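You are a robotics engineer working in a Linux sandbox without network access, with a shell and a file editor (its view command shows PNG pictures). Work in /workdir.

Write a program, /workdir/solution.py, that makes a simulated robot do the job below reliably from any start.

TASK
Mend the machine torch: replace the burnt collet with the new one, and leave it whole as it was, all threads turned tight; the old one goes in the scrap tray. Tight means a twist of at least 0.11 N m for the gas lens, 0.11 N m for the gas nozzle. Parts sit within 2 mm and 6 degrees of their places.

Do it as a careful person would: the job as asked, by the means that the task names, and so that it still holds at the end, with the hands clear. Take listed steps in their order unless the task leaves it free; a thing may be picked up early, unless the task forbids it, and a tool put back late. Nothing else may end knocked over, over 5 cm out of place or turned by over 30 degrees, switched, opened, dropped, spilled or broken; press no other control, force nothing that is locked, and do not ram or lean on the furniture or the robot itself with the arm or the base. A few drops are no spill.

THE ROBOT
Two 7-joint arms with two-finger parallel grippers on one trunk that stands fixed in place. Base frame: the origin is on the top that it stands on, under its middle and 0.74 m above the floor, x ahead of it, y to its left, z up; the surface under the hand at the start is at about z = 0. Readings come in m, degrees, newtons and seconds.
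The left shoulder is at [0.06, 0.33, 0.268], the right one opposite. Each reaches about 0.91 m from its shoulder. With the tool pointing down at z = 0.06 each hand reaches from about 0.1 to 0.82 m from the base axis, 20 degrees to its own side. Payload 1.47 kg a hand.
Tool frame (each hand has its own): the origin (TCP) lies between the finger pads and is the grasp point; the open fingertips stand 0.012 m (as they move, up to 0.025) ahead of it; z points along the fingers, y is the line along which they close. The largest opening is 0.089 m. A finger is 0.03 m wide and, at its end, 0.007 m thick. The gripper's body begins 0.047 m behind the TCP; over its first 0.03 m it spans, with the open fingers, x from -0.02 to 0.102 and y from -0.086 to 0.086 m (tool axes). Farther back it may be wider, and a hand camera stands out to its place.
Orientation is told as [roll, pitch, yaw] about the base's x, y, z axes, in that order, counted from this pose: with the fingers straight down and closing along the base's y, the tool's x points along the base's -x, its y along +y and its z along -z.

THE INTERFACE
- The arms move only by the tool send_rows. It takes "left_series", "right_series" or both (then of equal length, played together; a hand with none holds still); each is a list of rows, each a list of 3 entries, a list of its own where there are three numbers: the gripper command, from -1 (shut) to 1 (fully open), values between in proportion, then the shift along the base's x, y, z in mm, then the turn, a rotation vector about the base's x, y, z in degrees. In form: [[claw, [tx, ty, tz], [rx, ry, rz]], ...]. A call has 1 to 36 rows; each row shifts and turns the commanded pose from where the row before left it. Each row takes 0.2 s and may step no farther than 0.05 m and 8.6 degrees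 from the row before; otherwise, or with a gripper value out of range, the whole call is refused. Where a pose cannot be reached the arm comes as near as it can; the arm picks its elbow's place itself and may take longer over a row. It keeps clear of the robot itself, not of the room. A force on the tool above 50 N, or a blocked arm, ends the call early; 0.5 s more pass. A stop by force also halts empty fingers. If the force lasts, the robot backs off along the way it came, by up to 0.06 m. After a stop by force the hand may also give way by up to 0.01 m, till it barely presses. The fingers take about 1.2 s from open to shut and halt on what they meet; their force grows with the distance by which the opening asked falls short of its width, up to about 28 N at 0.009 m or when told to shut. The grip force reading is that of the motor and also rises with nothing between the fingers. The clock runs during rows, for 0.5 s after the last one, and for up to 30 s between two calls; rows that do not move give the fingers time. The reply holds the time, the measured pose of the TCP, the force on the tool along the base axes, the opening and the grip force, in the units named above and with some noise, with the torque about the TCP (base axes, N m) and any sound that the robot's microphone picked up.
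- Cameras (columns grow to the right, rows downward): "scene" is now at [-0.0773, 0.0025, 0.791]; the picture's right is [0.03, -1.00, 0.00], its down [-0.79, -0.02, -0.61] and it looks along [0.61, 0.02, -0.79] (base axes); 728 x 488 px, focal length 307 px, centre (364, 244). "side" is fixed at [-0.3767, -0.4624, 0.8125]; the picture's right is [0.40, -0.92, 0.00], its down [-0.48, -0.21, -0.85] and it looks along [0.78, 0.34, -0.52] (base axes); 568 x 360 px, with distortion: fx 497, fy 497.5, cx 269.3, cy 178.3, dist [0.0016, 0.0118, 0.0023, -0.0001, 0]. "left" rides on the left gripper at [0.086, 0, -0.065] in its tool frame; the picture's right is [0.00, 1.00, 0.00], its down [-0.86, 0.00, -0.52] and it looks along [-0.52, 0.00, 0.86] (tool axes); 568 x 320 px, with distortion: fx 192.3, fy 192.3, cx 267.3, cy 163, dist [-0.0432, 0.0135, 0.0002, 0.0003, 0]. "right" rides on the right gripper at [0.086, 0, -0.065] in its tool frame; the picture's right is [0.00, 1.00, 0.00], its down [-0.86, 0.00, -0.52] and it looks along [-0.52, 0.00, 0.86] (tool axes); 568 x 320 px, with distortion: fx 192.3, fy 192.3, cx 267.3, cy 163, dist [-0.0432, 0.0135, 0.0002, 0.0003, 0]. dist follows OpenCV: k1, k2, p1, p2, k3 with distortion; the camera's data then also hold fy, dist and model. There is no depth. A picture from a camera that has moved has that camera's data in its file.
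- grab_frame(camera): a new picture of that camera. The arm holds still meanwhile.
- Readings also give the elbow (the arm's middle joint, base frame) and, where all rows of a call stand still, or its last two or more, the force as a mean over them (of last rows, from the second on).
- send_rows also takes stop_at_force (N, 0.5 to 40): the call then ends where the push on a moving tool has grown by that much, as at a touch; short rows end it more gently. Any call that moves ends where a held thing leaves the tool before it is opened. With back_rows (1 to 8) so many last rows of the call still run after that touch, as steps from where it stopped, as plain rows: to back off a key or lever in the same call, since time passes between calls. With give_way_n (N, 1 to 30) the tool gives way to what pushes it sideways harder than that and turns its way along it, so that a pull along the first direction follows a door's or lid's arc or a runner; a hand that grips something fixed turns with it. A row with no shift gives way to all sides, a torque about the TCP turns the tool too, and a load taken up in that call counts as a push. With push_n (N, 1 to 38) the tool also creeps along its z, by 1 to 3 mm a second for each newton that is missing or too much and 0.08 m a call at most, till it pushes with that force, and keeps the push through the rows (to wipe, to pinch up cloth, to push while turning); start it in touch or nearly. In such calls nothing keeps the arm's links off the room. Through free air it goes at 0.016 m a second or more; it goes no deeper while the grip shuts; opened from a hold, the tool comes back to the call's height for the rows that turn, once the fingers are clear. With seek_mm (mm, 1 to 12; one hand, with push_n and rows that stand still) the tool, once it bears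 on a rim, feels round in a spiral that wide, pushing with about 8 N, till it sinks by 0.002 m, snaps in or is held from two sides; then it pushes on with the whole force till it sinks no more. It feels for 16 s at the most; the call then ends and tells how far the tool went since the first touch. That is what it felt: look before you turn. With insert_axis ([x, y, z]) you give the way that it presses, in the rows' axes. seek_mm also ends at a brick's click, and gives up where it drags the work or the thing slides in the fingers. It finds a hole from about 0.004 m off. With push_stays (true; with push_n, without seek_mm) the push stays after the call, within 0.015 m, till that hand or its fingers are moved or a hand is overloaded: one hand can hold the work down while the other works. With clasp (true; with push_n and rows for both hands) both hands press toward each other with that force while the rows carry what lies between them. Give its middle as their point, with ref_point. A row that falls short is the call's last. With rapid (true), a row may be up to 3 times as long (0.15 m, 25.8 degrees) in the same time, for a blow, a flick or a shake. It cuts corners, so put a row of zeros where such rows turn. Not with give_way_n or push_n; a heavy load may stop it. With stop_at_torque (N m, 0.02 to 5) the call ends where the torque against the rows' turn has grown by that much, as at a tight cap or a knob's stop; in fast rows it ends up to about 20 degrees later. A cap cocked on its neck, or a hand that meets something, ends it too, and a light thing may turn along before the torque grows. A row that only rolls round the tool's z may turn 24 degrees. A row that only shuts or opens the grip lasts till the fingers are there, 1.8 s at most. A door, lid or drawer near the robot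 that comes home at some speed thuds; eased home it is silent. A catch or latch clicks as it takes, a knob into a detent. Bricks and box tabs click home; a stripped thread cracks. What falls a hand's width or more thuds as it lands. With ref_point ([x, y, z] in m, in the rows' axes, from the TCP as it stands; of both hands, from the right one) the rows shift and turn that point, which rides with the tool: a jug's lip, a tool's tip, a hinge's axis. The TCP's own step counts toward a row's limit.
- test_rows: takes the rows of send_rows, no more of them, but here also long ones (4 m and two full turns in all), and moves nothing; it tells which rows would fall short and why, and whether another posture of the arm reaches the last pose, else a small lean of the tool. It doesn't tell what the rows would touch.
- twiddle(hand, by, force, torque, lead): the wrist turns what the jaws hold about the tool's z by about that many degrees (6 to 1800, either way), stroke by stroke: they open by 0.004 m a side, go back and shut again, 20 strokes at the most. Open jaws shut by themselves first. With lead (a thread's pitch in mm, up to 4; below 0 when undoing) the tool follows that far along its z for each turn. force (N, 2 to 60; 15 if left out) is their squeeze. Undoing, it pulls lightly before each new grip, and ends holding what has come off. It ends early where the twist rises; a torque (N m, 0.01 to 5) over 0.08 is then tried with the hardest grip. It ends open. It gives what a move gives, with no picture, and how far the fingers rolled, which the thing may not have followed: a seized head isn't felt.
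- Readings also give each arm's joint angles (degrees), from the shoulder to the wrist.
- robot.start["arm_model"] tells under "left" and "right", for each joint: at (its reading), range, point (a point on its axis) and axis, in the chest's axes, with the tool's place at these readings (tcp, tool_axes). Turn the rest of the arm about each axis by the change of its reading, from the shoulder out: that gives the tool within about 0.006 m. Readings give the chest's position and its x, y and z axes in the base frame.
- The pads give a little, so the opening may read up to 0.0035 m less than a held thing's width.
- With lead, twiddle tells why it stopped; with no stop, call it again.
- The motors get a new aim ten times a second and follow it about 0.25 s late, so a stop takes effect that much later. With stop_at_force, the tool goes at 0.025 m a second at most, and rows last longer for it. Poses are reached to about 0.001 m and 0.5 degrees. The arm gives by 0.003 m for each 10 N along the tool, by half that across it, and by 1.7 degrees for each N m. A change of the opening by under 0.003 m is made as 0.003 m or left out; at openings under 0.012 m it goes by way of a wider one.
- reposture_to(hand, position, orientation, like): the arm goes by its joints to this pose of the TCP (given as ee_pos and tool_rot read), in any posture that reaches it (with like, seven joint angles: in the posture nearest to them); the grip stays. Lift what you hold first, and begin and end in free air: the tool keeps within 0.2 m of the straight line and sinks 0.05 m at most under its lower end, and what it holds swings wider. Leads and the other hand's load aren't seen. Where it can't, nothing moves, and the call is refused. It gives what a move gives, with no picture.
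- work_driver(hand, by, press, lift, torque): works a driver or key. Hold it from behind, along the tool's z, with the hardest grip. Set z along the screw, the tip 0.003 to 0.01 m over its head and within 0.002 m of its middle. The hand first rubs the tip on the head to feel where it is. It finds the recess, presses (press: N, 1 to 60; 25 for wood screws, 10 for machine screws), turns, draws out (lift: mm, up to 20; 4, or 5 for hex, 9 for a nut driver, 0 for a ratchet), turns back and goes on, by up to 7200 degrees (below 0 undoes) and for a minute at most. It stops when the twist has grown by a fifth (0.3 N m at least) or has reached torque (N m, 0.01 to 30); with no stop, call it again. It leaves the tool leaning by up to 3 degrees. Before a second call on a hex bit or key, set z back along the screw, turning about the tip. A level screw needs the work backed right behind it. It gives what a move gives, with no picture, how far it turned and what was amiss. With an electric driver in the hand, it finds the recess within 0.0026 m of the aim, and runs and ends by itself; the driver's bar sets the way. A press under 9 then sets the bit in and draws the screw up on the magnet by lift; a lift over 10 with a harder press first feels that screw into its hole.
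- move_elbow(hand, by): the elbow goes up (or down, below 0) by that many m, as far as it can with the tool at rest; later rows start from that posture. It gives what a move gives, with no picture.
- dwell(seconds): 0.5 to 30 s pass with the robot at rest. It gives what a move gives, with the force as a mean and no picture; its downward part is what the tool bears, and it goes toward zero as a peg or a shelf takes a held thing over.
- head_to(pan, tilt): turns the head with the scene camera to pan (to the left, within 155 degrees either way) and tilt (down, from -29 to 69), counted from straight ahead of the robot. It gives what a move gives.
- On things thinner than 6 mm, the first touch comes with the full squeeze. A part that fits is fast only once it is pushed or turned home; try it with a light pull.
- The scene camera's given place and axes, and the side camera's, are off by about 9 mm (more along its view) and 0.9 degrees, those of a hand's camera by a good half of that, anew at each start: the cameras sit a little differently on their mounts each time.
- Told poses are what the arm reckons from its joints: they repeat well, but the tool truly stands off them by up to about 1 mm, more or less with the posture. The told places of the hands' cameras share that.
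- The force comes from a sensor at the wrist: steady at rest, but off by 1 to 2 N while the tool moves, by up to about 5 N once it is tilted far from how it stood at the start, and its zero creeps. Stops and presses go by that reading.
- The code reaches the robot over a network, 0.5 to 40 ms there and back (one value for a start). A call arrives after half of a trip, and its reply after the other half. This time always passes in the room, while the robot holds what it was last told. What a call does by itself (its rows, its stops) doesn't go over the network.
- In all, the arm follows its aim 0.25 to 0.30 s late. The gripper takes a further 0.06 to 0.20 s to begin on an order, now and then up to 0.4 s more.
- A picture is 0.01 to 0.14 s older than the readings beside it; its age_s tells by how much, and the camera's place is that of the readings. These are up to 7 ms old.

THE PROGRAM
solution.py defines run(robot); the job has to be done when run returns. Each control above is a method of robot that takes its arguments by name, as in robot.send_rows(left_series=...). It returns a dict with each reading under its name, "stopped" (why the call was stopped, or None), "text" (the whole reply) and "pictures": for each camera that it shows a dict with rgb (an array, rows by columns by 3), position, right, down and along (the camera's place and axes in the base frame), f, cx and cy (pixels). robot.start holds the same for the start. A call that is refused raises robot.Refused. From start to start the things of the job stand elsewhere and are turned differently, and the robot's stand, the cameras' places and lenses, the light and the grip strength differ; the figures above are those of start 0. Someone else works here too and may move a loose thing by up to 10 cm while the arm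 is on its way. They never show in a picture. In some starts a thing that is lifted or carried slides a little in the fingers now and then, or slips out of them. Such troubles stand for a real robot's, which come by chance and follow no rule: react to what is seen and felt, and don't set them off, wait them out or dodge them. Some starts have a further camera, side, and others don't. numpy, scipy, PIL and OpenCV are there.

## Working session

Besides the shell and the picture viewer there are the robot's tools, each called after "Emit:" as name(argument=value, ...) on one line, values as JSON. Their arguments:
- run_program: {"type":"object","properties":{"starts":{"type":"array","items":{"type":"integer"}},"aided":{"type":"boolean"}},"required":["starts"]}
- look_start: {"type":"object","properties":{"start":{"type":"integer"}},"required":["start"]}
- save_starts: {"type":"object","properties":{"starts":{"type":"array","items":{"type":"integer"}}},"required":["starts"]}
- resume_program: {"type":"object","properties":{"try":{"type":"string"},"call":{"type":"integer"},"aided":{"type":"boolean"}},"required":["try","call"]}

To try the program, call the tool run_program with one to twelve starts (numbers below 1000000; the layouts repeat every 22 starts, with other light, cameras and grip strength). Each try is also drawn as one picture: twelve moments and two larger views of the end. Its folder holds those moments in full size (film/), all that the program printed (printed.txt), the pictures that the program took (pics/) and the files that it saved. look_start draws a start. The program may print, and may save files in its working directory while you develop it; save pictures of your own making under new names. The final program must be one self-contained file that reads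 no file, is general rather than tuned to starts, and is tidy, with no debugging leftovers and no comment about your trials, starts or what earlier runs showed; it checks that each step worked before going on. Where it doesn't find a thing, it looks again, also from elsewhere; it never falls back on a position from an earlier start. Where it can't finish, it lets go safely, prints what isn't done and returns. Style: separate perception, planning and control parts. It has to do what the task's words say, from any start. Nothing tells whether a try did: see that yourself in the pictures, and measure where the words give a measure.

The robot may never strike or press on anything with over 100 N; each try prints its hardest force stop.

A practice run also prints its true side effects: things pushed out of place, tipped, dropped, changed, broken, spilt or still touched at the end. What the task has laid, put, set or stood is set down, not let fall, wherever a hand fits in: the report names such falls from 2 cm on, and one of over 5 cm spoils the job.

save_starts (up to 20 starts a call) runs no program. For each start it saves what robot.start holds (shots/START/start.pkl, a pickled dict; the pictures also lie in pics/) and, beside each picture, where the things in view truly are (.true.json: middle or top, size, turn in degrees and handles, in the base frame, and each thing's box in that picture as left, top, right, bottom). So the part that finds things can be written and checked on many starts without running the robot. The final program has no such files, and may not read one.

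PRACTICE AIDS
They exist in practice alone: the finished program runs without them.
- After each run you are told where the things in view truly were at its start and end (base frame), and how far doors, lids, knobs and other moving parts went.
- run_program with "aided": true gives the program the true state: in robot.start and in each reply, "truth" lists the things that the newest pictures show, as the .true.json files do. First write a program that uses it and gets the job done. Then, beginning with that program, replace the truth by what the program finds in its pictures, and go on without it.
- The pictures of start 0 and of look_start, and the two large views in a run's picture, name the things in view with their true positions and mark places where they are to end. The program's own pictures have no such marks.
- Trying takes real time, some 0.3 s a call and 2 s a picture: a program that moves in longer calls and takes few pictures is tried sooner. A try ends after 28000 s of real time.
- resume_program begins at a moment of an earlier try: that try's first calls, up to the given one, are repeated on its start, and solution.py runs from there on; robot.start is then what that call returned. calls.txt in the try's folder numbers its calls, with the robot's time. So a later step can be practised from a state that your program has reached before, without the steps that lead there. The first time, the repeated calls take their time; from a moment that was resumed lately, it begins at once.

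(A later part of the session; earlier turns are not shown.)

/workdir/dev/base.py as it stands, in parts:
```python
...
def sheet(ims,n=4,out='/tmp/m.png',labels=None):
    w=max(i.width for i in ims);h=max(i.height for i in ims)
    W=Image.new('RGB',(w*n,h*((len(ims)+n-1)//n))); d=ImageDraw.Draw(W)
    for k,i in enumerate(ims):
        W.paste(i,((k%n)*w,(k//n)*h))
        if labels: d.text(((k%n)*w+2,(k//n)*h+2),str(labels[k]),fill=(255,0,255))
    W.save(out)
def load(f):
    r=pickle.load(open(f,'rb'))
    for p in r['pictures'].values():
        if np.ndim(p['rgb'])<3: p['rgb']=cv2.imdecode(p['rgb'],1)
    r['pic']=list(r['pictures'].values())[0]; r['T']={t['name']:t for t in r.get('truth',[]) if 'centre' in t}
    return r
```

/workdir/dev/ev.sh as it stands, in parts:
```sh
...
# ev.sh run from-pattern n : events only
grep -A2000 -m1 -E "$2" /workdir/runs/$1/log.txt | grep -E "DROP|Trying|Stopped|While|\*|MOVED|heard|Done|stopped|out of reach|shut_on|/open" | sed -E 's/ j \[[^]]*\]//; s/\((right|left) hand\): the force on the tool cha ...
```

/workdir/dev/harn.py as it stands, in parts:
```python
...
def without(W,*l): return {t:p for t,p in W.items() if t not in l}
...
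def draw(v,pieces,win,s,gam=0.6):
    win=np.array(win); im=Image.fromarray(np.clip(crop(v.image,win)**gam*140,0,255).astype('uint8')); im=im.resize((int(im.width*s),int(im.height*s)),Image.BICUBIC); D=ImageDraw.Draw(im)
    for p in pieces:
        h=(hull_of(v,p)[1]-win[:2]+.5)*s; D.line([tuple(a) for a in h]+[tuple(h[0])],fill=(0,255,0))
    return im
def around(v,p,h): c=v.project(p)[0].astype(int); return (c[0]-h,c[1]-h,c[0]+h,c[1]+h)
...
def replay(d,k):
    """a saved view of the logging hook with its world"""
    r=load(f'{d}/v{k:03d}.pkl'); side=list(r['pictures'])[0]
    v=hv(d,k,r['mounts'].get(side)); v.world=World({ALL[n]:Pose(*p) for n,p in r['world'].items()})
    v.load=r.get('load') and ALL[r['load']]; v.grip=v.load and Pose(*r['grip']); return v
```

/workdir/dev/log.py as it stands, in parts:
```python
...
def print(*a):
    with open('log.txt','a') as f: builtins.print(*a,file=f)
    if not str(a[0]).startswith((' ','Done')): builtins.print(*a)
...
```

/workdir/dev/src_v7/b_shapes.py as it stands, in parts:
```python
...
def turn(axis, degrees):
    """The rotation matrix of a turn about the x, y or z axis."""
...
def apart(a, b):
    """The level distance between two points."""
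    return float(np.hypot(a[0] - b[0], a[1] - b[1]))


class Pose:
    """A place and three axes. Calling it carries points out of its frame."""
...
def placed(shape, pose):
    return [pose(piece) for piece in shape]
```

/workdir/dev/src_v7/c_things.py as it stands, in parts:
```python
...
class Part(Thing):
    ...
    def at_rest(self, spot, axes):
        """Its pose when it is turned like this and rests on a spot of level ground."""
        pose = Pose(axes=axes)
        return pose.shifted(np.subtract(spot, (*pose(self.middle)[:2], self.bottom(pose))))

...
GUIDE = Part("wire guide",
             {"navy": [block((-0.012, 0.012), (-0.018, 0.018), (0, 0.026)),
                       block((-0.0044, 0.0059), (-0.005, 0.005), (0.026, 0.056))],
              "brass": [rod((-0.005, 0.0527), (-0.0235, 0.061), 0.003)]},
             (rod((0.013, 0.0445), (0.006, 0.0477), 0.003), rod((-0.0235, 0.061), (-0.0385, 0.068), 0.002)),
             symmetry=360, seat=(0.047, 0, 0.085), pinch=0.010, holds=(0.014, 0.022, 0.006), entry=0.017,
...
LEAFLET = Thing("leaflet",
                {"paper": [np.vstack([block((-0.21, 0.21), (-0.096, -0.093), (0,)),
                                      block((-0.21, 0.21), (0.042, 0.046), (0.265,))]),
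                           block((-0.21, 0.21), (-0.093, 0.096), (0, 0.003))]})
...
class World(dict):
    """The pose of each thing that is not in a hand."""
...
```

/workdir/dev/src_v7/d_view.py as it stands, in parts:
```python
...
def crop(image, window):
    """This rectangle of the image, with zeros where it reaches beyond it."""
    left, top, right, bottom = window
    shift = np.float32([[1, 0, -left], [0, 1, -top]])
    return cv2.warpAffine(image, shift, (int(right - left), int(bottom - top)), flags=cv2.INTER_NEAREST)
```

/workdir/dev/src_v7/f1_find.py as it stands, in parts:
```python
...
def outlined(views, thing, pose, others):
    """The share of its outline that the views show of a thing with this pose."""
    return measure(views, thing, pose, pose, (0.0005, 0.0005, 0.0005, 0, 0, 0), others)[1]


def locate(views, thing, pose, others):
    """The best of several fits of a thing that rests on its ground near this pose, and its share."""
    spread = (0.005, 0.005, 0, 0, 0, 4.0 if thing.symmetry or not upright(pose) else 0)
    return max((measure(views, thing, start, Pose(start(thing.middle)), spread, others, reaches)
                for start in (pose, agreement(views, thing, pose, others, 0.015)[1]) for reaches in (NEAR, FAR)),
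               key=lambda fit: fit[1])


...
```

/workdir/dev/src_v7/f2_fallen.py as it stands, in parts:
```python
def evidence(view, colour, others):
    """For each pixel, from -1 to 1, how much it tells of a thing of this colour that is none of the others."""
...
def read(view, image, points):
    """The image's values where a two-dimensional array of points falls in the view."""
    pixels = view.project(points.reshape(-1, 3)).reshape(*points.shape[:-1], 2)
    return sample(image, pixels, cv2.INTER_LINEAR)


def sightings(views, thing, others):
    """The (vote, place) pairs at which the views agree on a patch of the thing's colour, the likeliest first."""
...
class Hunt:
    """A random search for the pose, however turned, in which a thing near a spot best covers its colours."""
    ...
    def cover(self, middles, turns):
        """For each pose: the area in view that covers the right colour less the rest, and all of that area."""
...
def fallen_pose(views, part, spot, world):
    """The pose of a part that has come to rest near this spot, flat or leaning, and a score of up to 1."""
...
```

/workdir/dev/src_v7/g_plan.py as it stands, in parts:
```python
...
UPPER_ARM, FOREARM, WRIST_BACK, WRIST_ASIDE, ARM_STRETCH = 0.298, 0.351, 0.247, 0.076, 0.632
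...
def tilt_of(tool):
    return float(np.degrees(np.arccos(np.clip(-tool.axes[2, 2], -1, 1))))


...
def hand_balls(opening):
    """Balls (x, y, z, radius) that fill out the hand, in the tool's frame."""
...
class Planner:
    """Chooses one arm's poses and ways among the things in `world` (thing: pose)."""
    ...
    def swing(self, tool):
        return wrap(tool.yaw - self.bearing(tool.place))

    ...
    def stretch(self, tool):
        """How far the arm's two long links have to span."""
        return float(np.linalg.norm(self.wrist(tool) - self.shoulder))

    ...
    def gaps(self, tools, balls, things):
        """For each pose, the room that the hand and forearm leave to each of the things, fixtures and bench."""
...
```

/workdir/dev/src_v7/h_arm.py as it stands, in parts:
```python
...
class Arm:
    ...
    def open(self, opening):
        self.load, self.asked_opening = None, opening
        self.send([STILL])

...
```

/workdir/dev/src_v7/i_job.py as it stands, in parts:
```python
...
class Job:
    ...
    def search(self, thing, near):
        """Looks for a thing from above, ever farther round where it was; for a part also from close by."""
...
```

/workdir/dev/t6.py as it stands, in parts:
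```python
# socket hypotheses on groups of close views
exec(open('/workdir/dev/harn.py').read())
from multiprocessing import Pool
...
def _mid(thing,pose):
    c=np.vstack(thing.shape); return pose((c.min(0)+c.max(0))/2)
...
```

```bash
cd /workdir && cat > /tmp/a.py <<'E'
exec(open('/workdir/dev/base.py').read())
import re,collections
M=pickle.load(open('/workdir/runs/031_start2/map.pkl','rb'))
sh={'left':np.array([.06,.33,.268]),'right':np.array([.06,-.33,.268])}
P=Planner('right',sh,World())
rows=[]
for kind,poses,text in M:
    m=re.search(r'\(row (\d+): ([^;]*);',text)
    if not m: 
        rows.append((kind,None,text[:30],Pose(*poses[-1]),Pose(*poses[-1]))); continue
    k=int(m.group(1)); rows.append((kind,k,m.group(2),Pose(*poses[k-1]),Pose(*poses[max(k-2,0)])))
L=[]
B=hand_balls(0.0887)
for kd,k,why,bad,ok in rows:
    if kd!=0 or k is None or k<=3: continue
    c=bad(B[:,:3]); 
    dd=np.hypot(c[:,0]-.06,c[:,1]+.33)-B[:,3]; dd2=np.where(c[:,2]<0.3,dd,np.linalg.norm(c-(.06,-.33,.3),axis=1)-B[:,3]); i=dd2.argmin()
    back=bad((0,0,-WRIST_BACK))
    L.append((why[-22:],round(P.stretch(bad),3),'tcp',round(apart(bad.place,P.shoulder),3),'z',bad.place[2].round(2),'sw',round(P.swing(bad)),'tilt',round(tilt_of(bad)),'back',round(apart(back,P.shoulder),3),'col',dd2.min().round(3),c[i,2].round(2),int(i),'post',P.gaps([bad],B,{})[0][0].round(2)))
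L.sort(key=lambda l:(l[0],l[1]))
for l in L: print(*l)
E
python3 /tmp/a.py 2>&1 | cut -c1-220
```

```text
 meet the robot's body 0.055 tcp 0.18 z 0.07 sw 39 tilt 50 back 0.125 col 0.068 0.22 4 post 0.22
 meet the robot's body 0.067 tcp 0.22 z 0.03 sw -30 tilt 35 back 0.12 col 0.067 0.23 4 post 0.08
 meet the robot's body 0.078 tcp 0.3 z 0.12 sw 0 tilt 50 back 0.111 col 0.061 0.27 4 post 0.12
 meet the robot's body 0.097 tcp 0.172 z 0.03 sw 100 tilt 0 back 0.172 col 0.087 0.09 17 post 0.07
 meet the robot's body 0.097 tcp 0.172 z 0.03 sw -23 tilt 0 back 0.172 col 0.117 0.27 4 post 0.23
 meet the robot's body 0.097 tcp 0.172 z 0.03 sw -47 tilt 0 back 0.172 col 0.111 0.09 32 post 0.16
 meet the robot's body 0.097 tcp 0.172 z 0.03 sw 25 tilt 0 back 0.172 col 0.117 0.27 4 post 0.07
 meet the robot's body 0.097 tcp 0.172 z 0.03 sw 61 tilt 0 back 0.172 col 0.098 0.09 17 post 0.05
 meet the robot's body 0.097 tcp 0.172 z 0.03 sw 33 tilt 0 back 0.172 col 0.117 0.27 4 post 0.07
 meet the robot's body 0.098 tcp 0.084 z 0.03 sw 14 tilt 20 back 0.167 col 0.066 0.02 5 post 0.09
 meet the robot's body 0.098 tcp 0.276 z 0.12 sw 38 tilt 50 back 0.174 col 0.119 0.27 4 post 0.26
 meet the robot's body 0.1 tcp 0.228 z 0.07 sw -51 tilt 35 back 0.176 col 0.121 0.27 4 post 0.17
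 meet the robot's body 0.101 tcp 0.092 z 0.03 sw 28 tilt 20 back 0.171 col 0.06 0.02 5 post 0.09
 meet the robot's body 0.101 tcp 0.22 z 0.03 sw -48 tilt 20 back 0.175 col 0.121 0.26 4 post 0.19
 meet the robot's body 0.101 tcp 0.14 z 0.07 sw -90 tilt 20 back 0.164 col 0.057 0.12 32 post 0.13
 meet the robot's body 0.108 tcp 0.156 z 0.07 sw 59 tilt 50 back 0.173 col 0.057 0.11 17 post 0.11
 meet the robot's body 0.109 tcp 0.1 z 0.03 sw 28 tilt 20 back 0.179 col 0.067 0.02 5 post 0.19
 meet the robot's body 0.11 tcp 0.124 z 0.12 sw -15 tilt 0 back 0.124 col 0.076 0.25 2 post 0.21
 meet the robot's body 0.119 tcp 0.156 z 0.12 sw 112 tilt 35 back 0.168 col 0.063 0.17 17 post 0.08
 meet the robot's body 0.12 tcp 0.164 z 0.12 sw -109 tilt 20 back 0.159 col 0.075 0.17 32 post 0.2
 meet the robot's body 0.121 tcp 0.132 z 0.07 sw 113 tilt 20 back 0.183 col 0.071 0.12 17 post 0.19
 meet the robot's body 0.123 tcp 0.148 z 0.12 sw -106 tilt 0 back 0.148 col 0.066 0.18 32 post 0.12
 meet the robot's body 0.126 tcp 0.156 z 0.07 sw 114 tilt 50 back 0.189 col 0.059 0.11 17 post 0.08
 meet the robot's body 0.128 tcp 0.164 z 0.12 sw 63 tilt 50 back 0.187 col 0.066 0.16 17 post 0.15
 meet the robot's body 0.137 tcp 0.172 z 0.03 sw 65 tilt 50 back 0.195 col 0.074 0.07 17 post 0.14
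 meet the robot's body 0.142 tcp 0.14 z 0.2 sw -19 tilt 20 back 0.066 col 0.054 0.32 2 post 0.12
 meet the robot's body 0.144 tcp 0.14 z 0.2 sw -24 tilt 20 back 0.072 col 0.056 0.32 2 post 0.22
 meet the robot's body 0.144 tcp 0.084 z 0.12 sw 24 tilt 20 back 0.165 col 0.057 0.11 5 post 0.11
 meet the robot's body 0.149 tcp 0.132 z 0.2 sw -33 tilt 20 back 0.076 col 0.052 0.32 2 post 0.2
 meet the robot's body 0.15 tcp 0.172 z 0.03 sw -110 tilt 50 back 0.208 col 0.077 0.07 32 post 0.24
 meet the robot's body 0.158 tcp 0.132 z 0.03 sw -70 tilt 35 back 0.225 col 0.075 0.05 31 post 0.27
 meet the robot's body 0.166 tcp 0.148 z 0.12 sw -100 tilt 50 back 0.22 col 0.062 0.16 32 post 0.25
 meet the robot's body 0.166 tcp 0.148 z 0.28 sw 33 tilt 50 back 0.104 col 0.051 0.34 19 post 0.22
 meet the robot's body 0.166 tcp 0.14 z 0.03 sw 97 tilt 50 back 0.222 col 0.058 0.07 17 post 0.03
 meet the robot's body 0.171 tcp 0.132 z 0.07 sw -64 tilt 35 back 0.232 col 0.075 0.06 20 post 0.29
 meet the robot's body 0.177 tcp 0.124 z 0.12 sw -90 tilt 50 back 0.226 col 0.052 0.16 32 post 0.09
 meet the robot's body 0.183 tcp 0.116 z 0.2 sw 6 tilt 0 back 0.116 col 0.072 0.33 2 post 0.15
 meet the robot's body 0.183 tcp 0.124 z 0.07 sw -83 tilt 50 back 0.239 col 0.059 0.09 31 post 0.1
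 meet the robot's body 0.183 tcp 0.116 z 0.2 sw -37 tilt 0 back 0.116 col 0.065 0.29 34 post 0.13
 meet the robot's body 0.185 tcp 0.124 z 0.2 sw 54 tilt 0 back 0.124 col 0.06 0.26 17 post 0.22
 meet the robot's body 0.186 tcp 0.124 z 0.07 sw -46 tilt 35 back 0.245 col 0.073 0.06 20 post 0.28
 meet the robot's body 0.187 tcp 0.124 z 0.07 sw 45 tilt 35 back 0.246 col 0.074 0.06 5 post 0.18
 meet the robot's body 0.188 tcp 0.132 z 0.2 sw -58 tilt 0 back 0.132 col 0.064 0.26 32 post 0.09
 meet the robot's body 0.19 tcp 0.092 z 0.12 sw 30 tilt 35 back 0.227 col 0.056 0.11 5 post 0.03
 meet the robot's body 0.19 tcp 0.14 z 0.2 sw 75 tilt 0 back 0.14 col 0.058 0.26 17 post 0.14
 meet the robot's body 0.19 tcp 0.14 z 0.2 sw -102 tilt 0 back 0.14 col 0.057 0.26 32 post 0.1
 meet the robot's body 0.192 tcp 0.132 z 0.07 sw -80 tilt 50 back 0.249 col 0.069 0.09 31 post 0.25
 meet the robot's body 0.193 tcp 0.148 z 0.2 sw -85 tilt 20 back 0.164 col 0.061 0.25 32 post 0.16
 meet the robot's body 0.196 tcp 0.124 z 0.28 sw 26 tilt 35 back 0.063 col 0.048 0.35 19 post 0.24
 meet the robot's body 0.196 tcp 0.156 z 0.2 sw 88 tilt 0 back 0.156 col 0.07 0.26 17 post 0.23
 meet the robot's body 0.199 tcp 0.124 z 0.03 sw -105 tilt 50 back 0.252 col 0.067 0.05 31 post 0.01
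 meet the robot's body 0.201 tcp 0.108 z 0.28 sw -23 tilt 35 back 0.06 col 0.035 0.35 34 post 0.15
 meet the robot's body 0.204 tcp 0.124 z 0.2 sw 72 tilt 20 back 0.17 col 0.058 0.25 17 post 0.09
 meet the robot's body 0.206 tcp 0.124 z 0.2 sw -85 tilt 35 back 0.196 col 0.052 0.25 32 post 0.11
 meet the robot's body 0.215 tcp 0.124 z 0.03 sw -65 tilt 50 back 0.267 col 0.067 0.03 20 post 0.14
 meet the robot's body 0.221 tcp 0.116 z 0.07 sw -55 tilt 50 back 0.273 col 0.06 0.07 20 post 0.07
 meet the robot's body 0.228 tcp 0.124 z 0.2 sw 100 tilt 50 back 0.243 col 0.062 0.22 16 post 0.16
 meet the robot's body 0.231 tcp 0.124 z 0.07 sw -53 tilt 50 back 0.282 col 0.069 0.07 20 post 0.23
 meet the robot's body 0.232 tcp 0.084 z 0.28 sw -21 tilt 20 back 0.031 col 0.041 0.36 34 post 0.14
 meet the robot's body 0.233 tcp 0.132 z 0.07 sw -56 tilt 50 back 0.285 col 0.076 0.07 20 post 0.25
 meet the robot's body 0.237 tcp 0.1 z 0.28 sw 48 tilt 20 back 0.077 col 0.039 0.33 17 post 0.13
 meet the robot's body 0.24 tcp 0.116 z 0.2 sw -109 tilt 50 back 0.253 col 0.059 0.2 26 post 0.04
 meet the robot's body 0.241 tcp 0.116 z 0.2 sw 50 tilt 35 back 0.234 col 0.064 0.19 5 post 0.18
 meet the robot's body 0.241 tcp 0.1 z 0.2 sw 37 tilt 35 back 0.23 col 0.057 0.19 5 post 0.02
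 meet the robot's body 0.25 tcp 0.116 z 0.2 sw -63 tilt 50 back 0.263 col 0.059 0.2 20 post 0.19
 meet the robot's body 0.251 tcp 0.116 z 0.28 sw -106 tilt 20 back 0.124 col 0.038 0.33 32 post 0.2
 meet the robot's body 0.253 tcp 0.116 z 0.28 sw -77 tilt 20 back 0.128 col 0.039 0.33 32 post 0.12
 meet the robot's body 0.259 tcp 0.084 z 0.28 sw -17 tilt 0 back 0.084 col 0.067 0.37 34 post 0.14
 meet the robot's body 0.26 tcp 0.092 z 0.28 sw 40 tilt 0 back 0.092 col 0.055 0.31 16 post 0.12
 meet the robot's body 0.26 tcp 0.092 z 0.28 sw -25 tilt 0 back 0.092 col 0.069 0.29 29 post 0.15
 meet the robot's body 0.26 tcp 0.076 z 0.2 sw 18 tilt 50 back 0.263 col 0.052 0.2 5 post 0.01
 meet the robot's body 0.261 tcp 0.108 z 0.28 sw 59 tilt 0 back 0.108 col 0.05 0.31 16 post 0.12
 meet the robot's body 0.262 tcp 0.116 z 0.28 sw -82 tilt 0 back 0.116 col 0.044 0.31 31 post 0.1
 meet the robot's body 0.262 tcp 0.116 z 0.28 sw -103 tilt 0 back 0.116 col 0.045 0.31 31 post 0.15
 meet the robot's body 0.265 tcp 0.1 z 0.2 sw 42 tilt 50 back 0.272 col 0.052 0.2 5 post 0.03
 meet the robot's body 0.265 tcp 0.1 z 0.2 sw 41 tilt 50 back 0.273 col 0.052 0.2 5 post -0.02
 meet the robot's body 0.266 tcp 0.116 z 0.28 sw 97 tilt 20 back 0.152 col 0.046 0.31 16 post 0.1
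 meet the robot's body 0.267 tcp 0.116 z 0.28 sw -84 tilt 50 back 0.233 col 0.051 0.3 31 post 0.11
 meet the robot's body 0.268 tcp 0.116 z 0.28 sw 80 tilt 20 back 0.156 col 0.049 0.31 16 post 0.1
 meet the robot's body 0.275 tcp 0.116 z 0.28 sw -103 tilt 35 back 0.203 col 0.054 0.3 31 post 0.06
 meet the robot's body 0.282 tcp 0.068 z 0.28 sw 0 tilt 20 back 0.153 col 0.066 0.27 20 post 0.11
 meet the robot's body 0.287 tcp 0.092 z 0.28 sw -26 tilt 20 back 0.172 col 0.062 0.27 20 post 0.08
 meet the robot's body 0.299 tcp 0.116 z 0.28 sw -52 tilt 35 back 0.232 col 0.063 0.27 20 post 0.09
 meet the robot's body 0.299 tcp 0.116 z 0.28 sw -53 tilt 35 back 0.231 col 0.062 0.27 20 post 0.25
 meet the robot's body 0.301 tcp 0.084 z 0.28 sw 26 tilt 35 back 0.221 col 0.053 0.27 5 post 0.03
(1 is at the shoulder) 0.087 tcp 0.148 z 0.07 sw 43 tilt 0 back 0.148 col 0.094 0.31 4 post 0.08
(1 is at the shoulder) 0.087 tcp 0.148 z 0.07 sw 41 tilt 0 back 0.148 col 0.093 0.31 4 post 0.2
(1 is at the shoulder) 0.087 tcp 0.148 z 0.07 sw 14 tilt 0 back 0.148 col 0.094 0.31 4 post 0.17
(1 is at the shoulder) 0.087 tcp 0.148 z 0.07 sw -31 tilt 0 back 0.148 col 0.094 0.31 4 post 0.09
(1 is at the shoulder) 0.088 tcp 0.156 z 0.07 sw -73 tilt 20 back 0.154 col 0.067 0.12 32 post 0.21
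(1 is at the shoulder) 0.094 tcp 0.156 z 0.07 sw -75 tilt 0 back 0.156 col 0.074 0.13 32 post 0.07
(1 is at the shoulder) 0.094 tcp 0.156 z 0.07 sw 2 tilt 0 back 0.156 col 0.102 0.31 4 post 0.04
(1 is at the shoulder) 0.094 tcp 0.156 z 0.07 sw 54 tilt 0 back 0.156 col 0.09 0.13 17 post 0.1
(1 is at the shoulder) 0.094 tcp 0.156 z 0.07 sw -100 tilt 0 back 0.156 col 0.071 0.13 32 post 0.24
(1 is at the shoulder) 0.094 tcp 0.156 z 0.07 sw 5 tilt 0 back 0.156 col 0.102 0.31 4 post 0.04
(1 is at the shoulder) 0.097 tcp 0.172 z 0.03 sw -29 tilt 0 back 0.172 col 0.117 0.27 4 post 0.2
(1 is at the shoulder) 0.098 tcp 0.212 z 0.12 sw 49 tilt 35 back 0.16 col 0.105 0.32 4 post 0.11
(1 is at the shoulder) 0.099 tcp 0.244 z 0.2 sw -1 tilt 35 back 0.103 col 0.089 0.4 4 post 0.0
(1 is at the shoulder) 0.103 tcp 0.164 z 0.12 sw 58 tilt 20 back 0.14 col 0.079 0.17 17 post 0.07
(1 is at the shoulder) 0.104 tcp 0.172 z 0.12 sw 56 tilt 20 back 0.143 col 0.088 0.17 17 post 0.24
(1 is at the shoulder) 0.105 tcp 0.148 z 0.12 sw 66 tilt 20 back 0.137 col 0.06 0.17 17 post 0.14
(1 is at the shoulder) 0.107 tcp 0.116 z 0.12 sw -11 tilt 0 back 0.116 col 0.068 0.25 2 post 0.15
(1 is at the shoulder) 0.107 tcp 0.116 z 0.12 sw 47 tilt 0 back 0.116 col 0.062 0.18 17 post 0.1
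(1 is at the shoulder) 0.107 tcp 0.116 z 0.12 sw -51 tilt 0 back 0.116 col 0.057 0.18 32 post 0.15
(1 is at the shoulder) 0.107 tcp 0.116 z 0.12 sw 38 tilt 0 back 0.116 col 0.065 0.21 19 post 0.14
(1 is at the shoulder) 0.109 tcp 0.236 z 0.2 sw 20 tilt 35 back 0.114 col 0.096 0.4 4 post 0.08
```

```bash
cd /workdir && F='s#/follow/send2?##; s/ e \[[^]]*\]//; s/ Tz [-0-9.]*//; s/\((right|left) hand\): the force on the tool changed by as much as was asked.*/TOUCH/'; sed -n 468,494p runs/030_start708/log.txt | sed -E "$F" | cut -c1-230; echo; grep -n MOVED runs/030_start70*/log.txt | grep -E "leaflet|tray|holder|block|insul" | cut -c1-200
```

```text
      r screw_on/tighten/roll 2 t 945.0 p [0.6508, -0.075, 0.1291] r [0.0, -0.4, 107.5] F [-0.6, 0.3, 0.4] w 0.022 j [-118, -59, 114, 74, 53, 78, 70] 
      r transfer/put/open 1 t 946.2 p [0.6508, -0.075, 0.1291] r [0.0, -0.4, 106.5] F [-0.3, 0.1, 0.4] w 0.0419 j [-118, -59, 114, 74, 53, 78, 71] 
      r move/go/follow 3 t 947.4 p [0.6506, -0.075, 0.1615] r [0.0, -0.4, 106.5] F [0.3, -0.1, 0.3] w 0.0419 j [-119, -57, 112, 71, 52, 82, 72] 
   v083 right put
Done: screw the gas lens on.
      r pick/approach/open 1 t 948.7 p [0.6506, -0.0751, 0.1614] r [0.0, -0.4, 106.5] F [0.2, -0.1, 0.4] w 0.056 j [-119, -57, 112, 71, 52, 82, 72] 
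      r travel/go/follow 25 t 954.3 p [0.2485, -0.0766, 0.1069] r [-0.1, -0.3, -119.8] F [0.4, -0.2, 0.4] w 0.056 j [-5, -34, 61, 154, 39, 51, -37] 
   v084 right approach
   * refine True gas nozzle at [ 0.2493 -0.0767 -0.    ] yaw -120.0 lean 0.0 ERR [0.3 1.3 0. ] tyaw -95.0 ttilt 0 cpu 0.2
      r move/go/follow 2 t 955.6 p [0.2491, -0.0762, 0.0873] r [0.0, -0.3, -119.9] F [0.0, -0.2, 0.7] w 0.056 j [-8, -31, 66, 155, 41, 46, -37] 
      r pick/feel/follow 12 t 958.5 p [0.2497, -0.0762, 0.0361] r [0.0, -0.2, -119.9] F [0.4, -0.3, 0.6] w 0.056 j [-22, -19, 82, 157, 39, 30, -34] 
      r transfer/pick/shut_on 1 t 959.9 p [0.2496, -0.0763, 0.036] r [0.0, -0.2, -119.9] F [0.4, -0.5, 1.1] w 0.0356 j [-22, -19, 82, 157, 39, 30, -34] 
      r pick/feel/follow 4 t 961.3 p [0.2494, -0.0765, 0.0505] r [0.0, -0.2, -119.9] F [0.1, 0.1, -0.1] w 0.0356 j [-15, -22, 75, 157, 40, 35, -35] 
      r move/go/follow 2 t 962.3 p [0.249, -0.0761, 0.0686] r [0.0, -0.2, -119.9] F [0.1, -0.1, -0.2] w 0.0356 j [-10, -26, 69, 156, 40, 40, -36] 
      r travel/go/follow 24 t 967.8 p [0.6759, -0.0427, 0.1995] r [-0.1, -0.1, -148.2] F [-0.3, -0.2, -0.2] w 0.0356 j [6, 54, 43, 49, -33, 85, 5] 
DROP gas nozzle [ 0.6753 -0.043   0.1634]
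      r put/carry/open 1 t 969.0 p [0.676, -0.0427, 0.1998] r [0.0, 0.0, -148.2] F [-0.2, -0.4, 0.7] w 0.0481 j [6, 54, 43, 49, -33, 85, 5] 
      r put/carry/open 1 t 970.5 p [0.6758, -0.0429, 0.2001] r [-0.1, 0.0, -148.2] F [0.1, -0.1, 0.2] w 0.0 j [6, 54, 42, 49, -33, 85, 5] 
Trying again, since the gas nozzle has left the fingers.
      r transfer/free_hand/open 1 t 971.7 p [0.6758, -0.0429, 0.2001] r [-0.1, 0.0, -148.2] F [0.0, 0.0, 0.2] w 0.0121 j [6, 54, 43, 49, -33, 85, 5] 
      r move/go/follow 3 t 972.9 p [0.6625, -0.0493, 0.2503] r [-0.1, 0.0, -148.2] F [0.3, -0.2, 0.2] w 0.0121 j [6, 50, 43, 48, -31, 90, 5] 
      r travel/go/follow 18 t 977.1 p [0.6977, -0.1314, 0.2301] r [0.1, -0.2, 109.9] F [-0.3, 0.0, 0.3] w 0.0121 j [2, 47, 31, 51, -22, 85, 96] 
   MOVED burnt collet [0.441, 0.05, 0.02] [0.41, 0.05, 0.009] 89.0 85
   MOVED scrap tray [0.44, 0.05, 0.013] [0.425, 0.049, 0.013] 2.0 0
   v085 right look_at
      r travel/go/follow 17 t 981.1 p [0.6681, -0.047, 0.2304] r [0.0, 0.0, -154.7] F [0.3, 0.0, 0.5] w 0.0121 j [5, 52, 44, 48, -33, 89, 12] 
   v086 right look_at

runs/030_start705/log.txt:525:   MOVED leaflet [0.737, 0.205, 0.133] [0.738, 0.21, 0.133] 4.0 0
runs/030_start707/log.txt:502:   MOVED scrap tray [0.44, 0.1, 0.013] [0.443, 0.095, 0.013] 0.0 0
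runs/030_start708/log.txt:491:   MOVED scrap tray [0.44, 0.05, 0.013] [0.425, 0.049, 0.013] 2.0 0
```

```bash
cd /workdir && F='s#/follow/send2?##; s/ e \[[^]]*\]//; s/ Tz [-0-9.]*//; s/\((right|left) hand\): the force on the tool changed by as much as was asked.*/TOUCH/'; grep -A22 "MOVED scrap tray" runs/030_start708/log.txt | grep -E "find_part|MOVED"; echo; sed -n 505,560p runs/030_start705/log.txt | sed -E "$F" | cut -c1-200; echo;  sed -n 490,520p runs/030_start707/log.txt | sed -E "$F" | cut -c1-200
```

```text
   MOVED scrap tray [0.44, 0.05, 0.013] [0.425, 0.049, 0.013] 2.0 0
   * find_part False gas nozzle cpu 0.1
   * find_part True gas nozzle at [0.5696 0.1385 0.018 ] yaw -71.0 lean 90.0 ERR [0.2 0.7 1. ] tyaw -157.0 ttilt 90 cpu 10.9

      r move/go/follow 3 t 913.7 p [0.6507, -0.0759, 0.1817] r [0.0, 0.2, 104.5] F [0.1, -0.2, 0.0] w 0.056 j [18, 37, 7, 72, -5, 70, 101] 
   v076 right put
Done: screw the gas nozzle on.
      r pick/approach/open 1 t 914.5 p [0.6507, -0.076, 0.1813] r [0.0, 0.2, 104.5] F [0.0, -0.3, -0.1] w 0.056 j [18, 37, 7, 72, -5, 70, 101] 
      r travel/go/follow 18 t 918.7 p [0.6451, -0.2339, 0.1065] r [0.0, 0.0, -179.9] F [-0.2, -0.4, 0.0] w 0.056 j [-4, 31, 16, 95, -10, 54, 15] 
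   v077 right approach
   * refine True wire guide at [ 0.6461 -0.2339  0.    ] yaw -1.5 lean 0.0 ERR [ 0.6  0.4 -0.1] tyaw 0.0 ttilt 0 cpu 0.3
      r move/go/follow 2 t 920.1 p [0.6464, -0.2337, 0.1028] r [0.0, 0.1, 178.6] F [-0.2, -0.4, 0.0] w 0.056 j [-3, 32, 15, 95, -10, 53, 17] 
      r pick/feel/follow 15 t 923.6 p [0.6459, -0.2341, 0.0348] r [0.0, 0.1, 178.6] F [0.1, -0.4, -0.1] w 0.056 j [-2, 38, 14, 97, -12, 45, 18] 
      r transfer/pick/shut_on 1 t 925.0 p [0.6458, -0.2341, 0.0348] r [0.0, 0.1, 178.6] F [-0.1, -0.5, 0.2] w 0.036 j [-2, 38, 14, 97, -12, 45, 18] 
      r pick/feel/follow 4 t 926.4 p [0.6462, -0.2338, 0.0496] r [0.0, 0.1, 178.6] F [0.0, -0.1, -1.0] w 0.036 j [-2, 36, 14, 97, -11, 47, 18] 
      r move/go/follow 2 t 927.3 p [0.6458, -0.2339, 0.0676] r [0.0, 0.1, 178.6] F [0.0, -0.4, -0.7] w 0.036 j [-3, 35, 14, 96, -11, 49, 17] 
      r travel/go/follow 16 t 931.1 p [0.6095, -0.0528, 0.2] r [-0.1, -0.1, -163.8] F [0.0, -0.4, -0.9] w 0.036 j [9, 32, 23, 80, -13, 70, 18] 
DROP wire guide [ 0.6097 -0.0527  0.1652]
      r put/carry/open 1 t 932.3 p [0.6094, -0.0529, 0.1999] r [-0.1, -0.1, -163.8] F [0.0, -0.4, 0.0] w 0.0476 j [9, 32, 23, 80, -13, 70, 18] heard: thud
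      r put/carry/open 1 t 933.8 p [0.6094, -0.053, 0.1998] r [-0.1, -0.1, -163.8] F [0.0, -0.5, -0.1] w 0.0 j [9, 32, 23, 80, -13, 70, 18] 
Trying again, since the wire guide has left the fingers.
      r transfer/free_hand/open 1 t 935.0 p [0.6094, -0.053, 0.1997] r [-0.1, -0.1, -163.8] F [0.0, -0.3, -0.1] w 0.012 j [9, 32, 23, 80, -13, 70, 18] 
      r move/go/follow 3 t 936.1 p [0.6093, -0.0522, 0.25] r [-0.1, -0.1, -163.8] F [0.0, -0.4, -0.2] w 0.012 j [10, 31, 23, 73, -12, 78, 17] 
      r travel/go/follow 16 t 939.9 p [0.6425, -0.1374, 0.2298] r [0.2, 0.1, 111.9] F [0.2, -0.5, -0.2] w 0.012 j [12, 29, 7, 77, -4, 73, 88] 
   MOVED leaflet [0.737, 0.205, 0.133] [0.738, 0.21, 0.133] 4.0 0
   v078 right look_at
      r travel/go/follow 17 t 943.9 p [0.6589, -0.0282, 0.23] r [-0.1, -0.1, -153.3] F [0.1, -0.4, 0.1] w 0.012 j [16, 47, 21, 49, -15, 85, 6] 
   v079 right look_at
      r travel/go/follow 17 t 948.0 p [0.5609, 0.0241, 0.2301] r [0.1, -0.2, -58.0] F [0.2, -0.3, 0.0] w 0.012 j [5, 35, 43, 76, -24, 76, -73] 
   v080 right look_at
      r travel/go/follow 28 t 954.3 p [0.5896, 0.0404, 0.1199] r [0.0, 0.0, 121.9] F [0.0, -0.5, 0.0] w 0.012 j [28, 41, 8, 76, -6, 62, 96] 
   v081 right look_at
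      r travel/go/follow 17 t 958.3 p [0.5944, 0.0679, 0.1202] r [0.0, 0.0, -143.1] F [0.3, -0.3, -0.1] w 0.012 j [20, 48, 26, 68, -20, 68, 9] 
   v082 right look_at
      r travel/go/follow 20 t 962.9 p [0.5188, 0.1242, 0.2401] r [0.0, -0.1, -48.2] F [0.2, -0.4, 0.0] w 0.012 j [20, 43, 43, 61, -29, 84, -73] 
   v083 right look_at
   * find_part False wire guide cpu 12.4
      r travel/go/follow 32 t 982.4 p [0.6367, -0.1214, 0.2021] r [0.0, -0.2, 112.0] F [0.0, -0.4, 0.0] w 0.012 j [12, 29, 9, 81, -4, 69, 90] 
   v084 right look_at
      r travel/go/follow 17 t 986.4 p [0.6584, -0.028, 0.1721] r [-0.1, 0.0, -153.1] F [0.2, -0.4, -0.2] w 0.012 j [13, 46, 23, 60, -17, 75, 7] 
   v085 right look_at
      r travel/go/follow 19 t 990.8 p [0.5992, -0.0371, 0.112] r [0.0, 0.0, -57.9] F [0.0, -0.4, -0.1] w 0.012 j [-2, 42, 41, 87, -30, 62, -76] 
   v086 right look_at
   * find_part False wire guide cpu 0.1
      r travel/go/follow 32 t 997.9 p [0.7077, -0.1654, 0.2301] r [-0.1, -0.1, 106.6] F [-0.2, -0.1, 0.1] w 0.012 j [10, 44, 6, 52, -4, 83, 89] 
   v087 right look_at
      r travel/go/follow 17 t 1001.9 p [0.6866, -0.0885, 0.2299] r [-0.1, 0.0, -158.7] F [0.1, -0.4, 0.1] w 0.012 j [11, 47, 20, 49, -15, 85, 5] 
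   v088 right look_at
      r travel/go/follow 17 t 1006.0 p [0.6508, -0.0184, 0.2304] r [0.1, 0.0, -63.7] F [0.2, -0.3, 0.0] w 0.012 j [10, 48, 37, 51, -27, 86, -77] 
   v089 right look_at
      r travel/go/follow 29 t 1012.6 p [0.7186, -0.1123, 0.142] r [0.0, -0.1, 106.2] F [0.1, -0.4, -0.1] w 0.012 j [15, 53, 6, 51, -5, 75, 94] 
   v090 right look_at
      r travel/go/follow 30 t 1019.4 p [0.6821, -0.0381, 0.1721] r [0.1, 0.0, -63.9] F [0.1, -0.2, -0.2] w 0.012 j [9, 54, 35, 50, -28, 81, -80] 
   v091 right look_at
   * find_part False wire guide cpu 0.0
      r travel/go/follow 28 t 1025.6 p [0.6577, -0.0264, 0.2303] r [-0.2, 0.1, 119.1] F [0.1, -0.3, 0.1] w 0.012 j [22, 45, 9, 51, -6, 83, 90] 
   v092 right look_at
      r travel/go/follow 17 t 1029.7 p [0.6162, 0.0419, 0.2302] r [0.0, 0.1, -146.0] F [0.1, -0.6, 0.0] w 0.012 j [22, 46, 23, 51, -17, 84, 6] 
   v093 right look_at
      r travel/go/follow 17 t 1033.7 p [0.5694, 0.1059, 0.2297] r [-0.1, 0.1, -50.9] F [0.2, -0.3, -0.1] w 0.012 j [22, 50, 39, 49, -29, 87, -77] 

      r pick/feel/follow 4 t 933.7 p [0.5355, -0.1748, 0.0396] r [-0.1, 0.1, -141.5] F [-0.5, 0.1, 0.1] w 0.0084 j [-1, 23, 19, 121, -12, 36, -11] stops so far: 1, the hardest at 54 N
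      r move/go/follow 2 t 934.6 p [0.5348, -0.1749, 0.0578] r [-0.1, 0.1, -141.5] F [-0.7, 0.2, 0.0] w 0.0084 j [-1, 21, 20, 121, -11, 38, -12] stops so far: 1, the hardest at 54 N
      r travel/go/follow 18 t 938.8 p [0.4503, 0.1043, 0.1063] r [-0.1, 0.1, -149.7] F [-0.6, 0.0, 0.4] w 0.0084 j [26, 31, 26, 97, -16, 54, 28] stops so far: 1, the hardest at 54 N
   v116 right carry
   * refine True scrap tray at [ 0.4389  0.1006 -0.    ] yaw 0.1 lean 0.0 ERR [-1.1  0.6 -0.5] tyaw 0.0 ttilt 0 cpu 0.3
      r put/feel/follow 16 t 943.0 p [0.4505, 0.1068, 0.0365] r [-0.1, 0.1, -149.7] F [-0.7, 0.0, 0.2] w 0.0084 j [28, 38, 23, 99, -19, 46, 30] stops so far: 1, the hardest at 54 N
      r put/feel/follow 11 t 944.8 p [0.4506, 0.1067, 0.029] r [-0.1, 0.1, -149.7] F [-0.7, 0.4, 0.6] w 0.0084 j [28, 39, 22, 99, -20, 45, 30] stops so far: 1, the hardest at 54 N | stopped in row 7 T
      r transfer/put/open 1 t 945.9 p [0.4506, 0.1066, 0.029] r [-0.1, 0.1, -149.7] F [-0.6, -0.1, 0.6] w 0.0283 j [28, 39, 22, 99, -20, 45, 30] stops so far: 1, the hardest at 54 N
      r move/go/follow 2 t 946.9 p [0.4502, 0.1065, 0.0545] r [-0.1, 0.1, -149.7] F [-0.7, 0.1, 0.5] w 0.0283 j [27, 36, 23, 99, -18, 48, 29] stops so far: 1, the hardest at 54 N
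Done: put the burnt collet in the scrap tray.
      r pick/approach/open 1 t 947.9 p [0.4501, 0.1066, 0.0542] r [-0.1, 0.1, -149.9] F [-0.7, 0.0, 0.4] w 0.0325 j [27, 36, 23, 99, -18, 48, 30] stops so far: 1, the hardest at 54 N
      r travel/go/follow 10 t 950.4 p [0.6075, 0.0887, 0.1065] r [-0.2, -0.1, -149.6] F [-0.7, 0.1, 0.5] w 0.0325 j [26, 54, 20, 57, -17, 70, 14] stops so far: 1, the hardest at 54 N
   MOVED scrap tray [0.44, 0.1, 0.013] [0.443, 0.095, 0.013] 0.0 0
   v117 right approach
   * MISSES new collet at [0.608  0.0895 0.    ] yaw 0.0 lean 0.0 ERR [-15.   -1.5  10.5] tyaw -72.0 ttilt 85
   * find_loose False new collet at [0.608  0.0895 0.    ] yaw 0.0 lean 0.0 ERR [-15.   -1.5  10.5] tyaw -72.0 ttilt 85 cpu 0.0
   * refine True new collet at [0.6249 0.0932 0.    ] yaw 0.0 lean 0.0 ERR [ 1.9  2.2 10.5] tyaw -72.0 ttilt 85 cpu 0.2
      r move/go/follow 3 t 951.9 p [0.6244, 0.0924, 0.0626] r [-0.1, -0.1, -149.6] F [-0.9, 0.0, 0.2] w 0.0325 j [28, 62, 19, 49, -17, 69, 13] stops so far: 1, the hardest at 54 N
      r pick/feel/follow 5 t 953.4 p [0.6245, 0.0929, 0.0468] r [-0.2, 0.0, -149.6] F [-0.6, 0.1, 0.2] w 0.0325 j [28, 63, 18, 50, -17, 68, 13] stops so far: 1, the hardest at 54 N
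      r transfer/pick/shut_on 1 t 954.8 p [0.6245, 0.0929, 0.0468] r [-0.2, 0.0, -149.6] F [-0.7, 0.3, 0.3] w 0.0 j [28, 63, 18, 50, -17, 68, 13] stops so far: 1, the hardest at 54 N
Trying again, since the fingers have missed the new collet.
      r transfer/free_hand/open 1 t 955.9 p [0.6246, 0.0929, 0.0468] r [-0.1, 0.0, -149.6] F [-0.7, 0.2, 0.3] w 0.0119 j [28, 63, 18, 50, -17, 68, 13] stops so far: 1, the hardest at 54 N
      r move/go/follow 3 t 957.0 p [0.6212, 0.09, 0.0968] r [-0.2, 0.0, -149.6] F [-0.7, 0.1, 0.5] w 0.0119 j [27, 59, 19, 50, -17, 72, 12] stops so far: 1, the hardest at 54 N
      r travel/go/follow 17 t 961.0 p [0.642, -0.0014, 0.2301] r [-0.1, -0.3, 122.2] F [-0.7, 0.0, 0.4] w 0.0119 j [27, 44, 4, 52, -3, 83, 88] stops so far: 1, the hardest at 54 N
   v118 right look_at
      r travel/go/follow 17 t 965.0 p [0.5975, 0.0722, 0.2297] r [0.1, 0.0, -143.1] F [-0.6, 0.2, 0.2] w 0.0119 j [27, 47, 19, 49, -14, 85, 5] stops so far: 1, the hardest at 54 N
   v119 right look_at
      r travel/go/follow 17 t 968.9 p [0.539, 0.1362, 0.2302] r [-0.1, 0.0, -48.0] F [-0.7, 0.0, 0.4] w 0.0119 j [27, 49, 36, 50, -26, 86, -77] stops so far: 1, the hardest at 54 N
   v120 right look_at
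      r travel/go/follow 29 t 975.4 p [0.6302, 0.0715, 0.1156] r [0.1, -0.1, 122.4] F [-0.7, 0.2, 0.3] w 0.0119 j [32, 55, 4, 51, -4, 73, 94] stops so far: 1, the hardest at 54 N
   v121 right look_at
```

```bash
cd /workdir && cat > /tmp/a.py <<'E'
exec(open('/workdir/dev/harn.py').read())
d='/workdir/runs/030_start705'
vs=[replay(d,k) for k in (81,82,83)]; W=vs[-1].world
t=vs[1].r['T']['wire guide']; print(t); print(W[LEAFLET].place,W[LEAFLET].yaw, vs[0].r['T'].get('leaflet'))
others=W.without(GUIDE)
S=sightings(vs,GUIDE,others); print(S[:4])
pose,score=fallen_pose(vs,GUIDE,S[0][1],W); print(pose.place,pose.axes,score,outlined(vs,GUIDE,pose,others),_mid(GUIDE,pose) if 0 else pose(GUIDE.middle))
ims=[]
for v in vs:
    w=around(v,np.array(t['centre']),50)
    ims.append(draw(v,placed(GUIDE.shape,pose)+placed(LEAFLET.shape,W[LEAFLET]),w,4))
for v in vs:
    w=around(v,np.array(t['centre']),50)
    e=crop(evidence(v,'navy',others).astype(np.float32),w); ims.append(Image.fromarray((127+127*e).astype('uint8')).resize((400,400)).convert('RGB'))
sheet(ims,3)
E
python3 /tmp/a.py
```

```text
{'name': 'wire guide', 'centre': [0.598, 0.037, 0.012], 'size': [0.053, 0.036, 0.07], 'yaw': 134.0, 'tilt': 67, 'foot_top_z': [-0.026, 0.05]}
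[0.7326 0.204  0.    ] 7.667736586888397 {'name': 'leaflet', 'centre': [0.738, 0.21, 0.133], 'size': [0.42, 0.193, 0.265], 'yaw': 4.0, 'tilt': 0, 'foot_top_z': [0.0, 0.265]}
[(np.float32(0.9742183), array([0.5802, 0.0549, 0.016 ])), (np.float32(0.19190383), array([ 0.2845, -0.5852,  0.0256])), (np.float32(0.1896466), array([ 0.388 , -0.4371,  0.0373])), (np.float32(0.12011228), array([ 0.2841, -0.9289,  0.0346]))]
[0.5831 0.0394 0.0142] [[-0.     -0.9864 -0.1646]
 [ 0.     -0.1646  0.9864]
 [-1.      0.      0.    ]] 0.3483239989399084 0.24726477024070023 [0.58   0.0585 0.0141]
```

View /tmp/m.png

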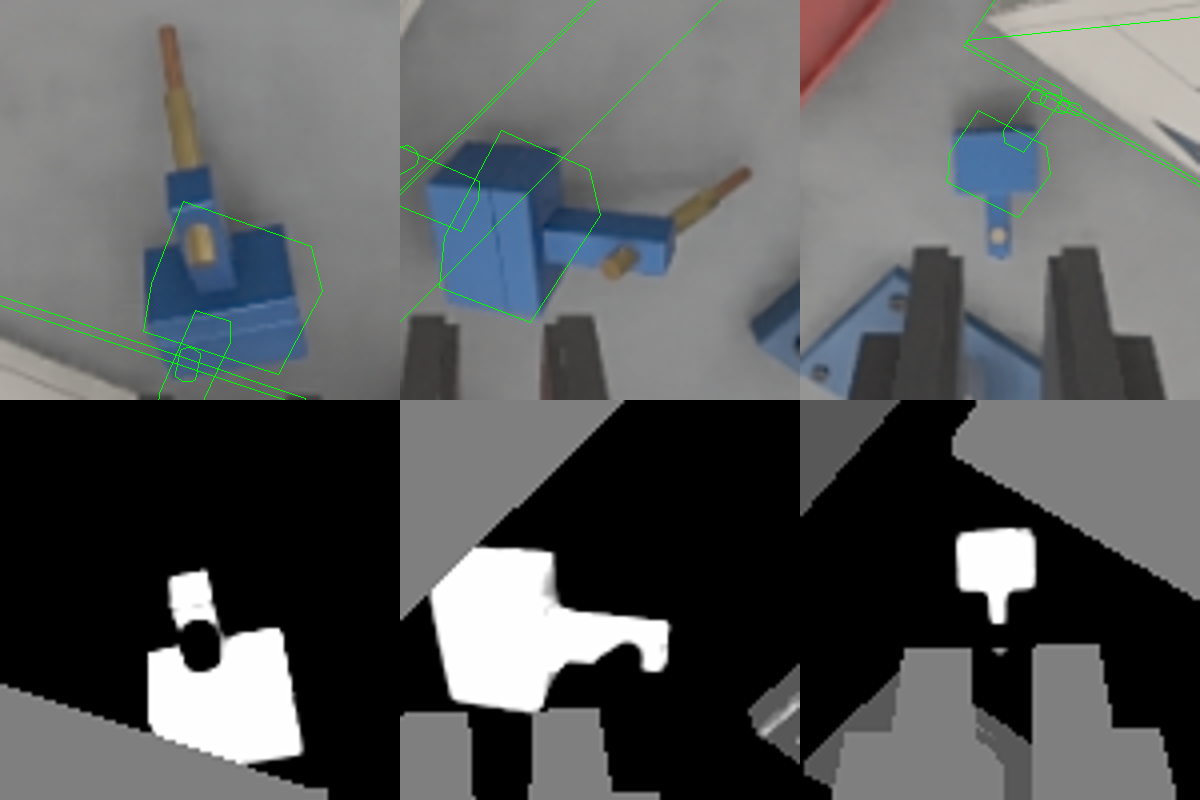

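```bash
cd /workdir && cat > /tmp/a.py <<'E'
exec(open('/workdir/dev/harn.py').read())
d='/workdir/runs/030_start705'
vs=[replay(d,k) for k in (81,82,83)]; W=vs[-1].world
others=W.without(GUIDE)
S=sightings(vs,GUIDE,others); spot=S[0][1]
h=Hunt(vs,GUIDE,spot,others)
def rep(n,p): 
    c,w=h.cover(p([GUIDE.middle]),Rotation.from_matrix([p.axes])); print(n,c,w,c/w,p(GUIDE.middle),p.axes[:,2],'out',outlined(vs,GUIDE,p,others))
best=None
for yaw in range(0,360,10):
    p=GUIDE.at_rest((*spot[:2],0),turn('z',yaw)@turn('y',-69))
    c,w=h.cover(p([GUIDE.middle]),Rotation.from_matrix([p.axes]))
    if best is None or c>best[0]: best=(c,p)
p,s=locate(vs,GUIDE,best[1],others); rep('true',p); print(s)
for i in range(6): rep('hunt',h.best())
print([ (o.name) for o,_ in h.neighbours])
ims=[]
for v in vs:
    w=around(v,p(GUIDE.middle),55)
    ims.append(draw(v,placed(GUIDE.shape,p),w,4))
for v in vs:
    w=around(v,p(GUIDE.middle),55)
    e=crop(evidence(v,'brass',others).astype(np.float32),w); ims.append(Image.fromarray((127+127*e).astype('uint8')).resize((440,440)).convert('RGB'))
sheet(ims,3)
E
python3 /tmp/a.py
```

```text
true [95.7801] [302.606] [0.3165] [0.5812 0.0592 0.0201] [-0.1416  0.9228  0.3584] out 0.20444444444444446
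0.23042505592841164
hunt [115.8558] [302.1723] [0.3834] [0.5801 0.0603 0.0175] [-0.0082  0.9999 -0.0058] out 0.19523809523809524
hunt [115.9408] [290.5885] [0.399] [0.5784 0.0583 0.016 ] [-0.0944  0.9955 -0.0055] out 0.23667377398720682
hunt [115.9586] [302.5246] [0.3833] [0.5803 0.0605 0.0174] [ 0.0054  1.     -0.001 ] out 0.18421052631578946
hunt [116.1124] [302.4851] [0.3839] [0.5802 0.0605 0.0173] [ 0.0152  0.9999 -0.0003] out 0.1783132530120482
hunt [116.02] [290.4727] [0.3994] [0.5784 0.0583 0.016 ] [-0.0992  0.9951 -0.0028] out 0.22505307855626328
hunt [115.9782] [290.4222] [0.3993] [0.5784 0.0582 0.016 ] [-0.099   0.9951 -0.0009] out 0.22505307855626328
['leaflet']
```

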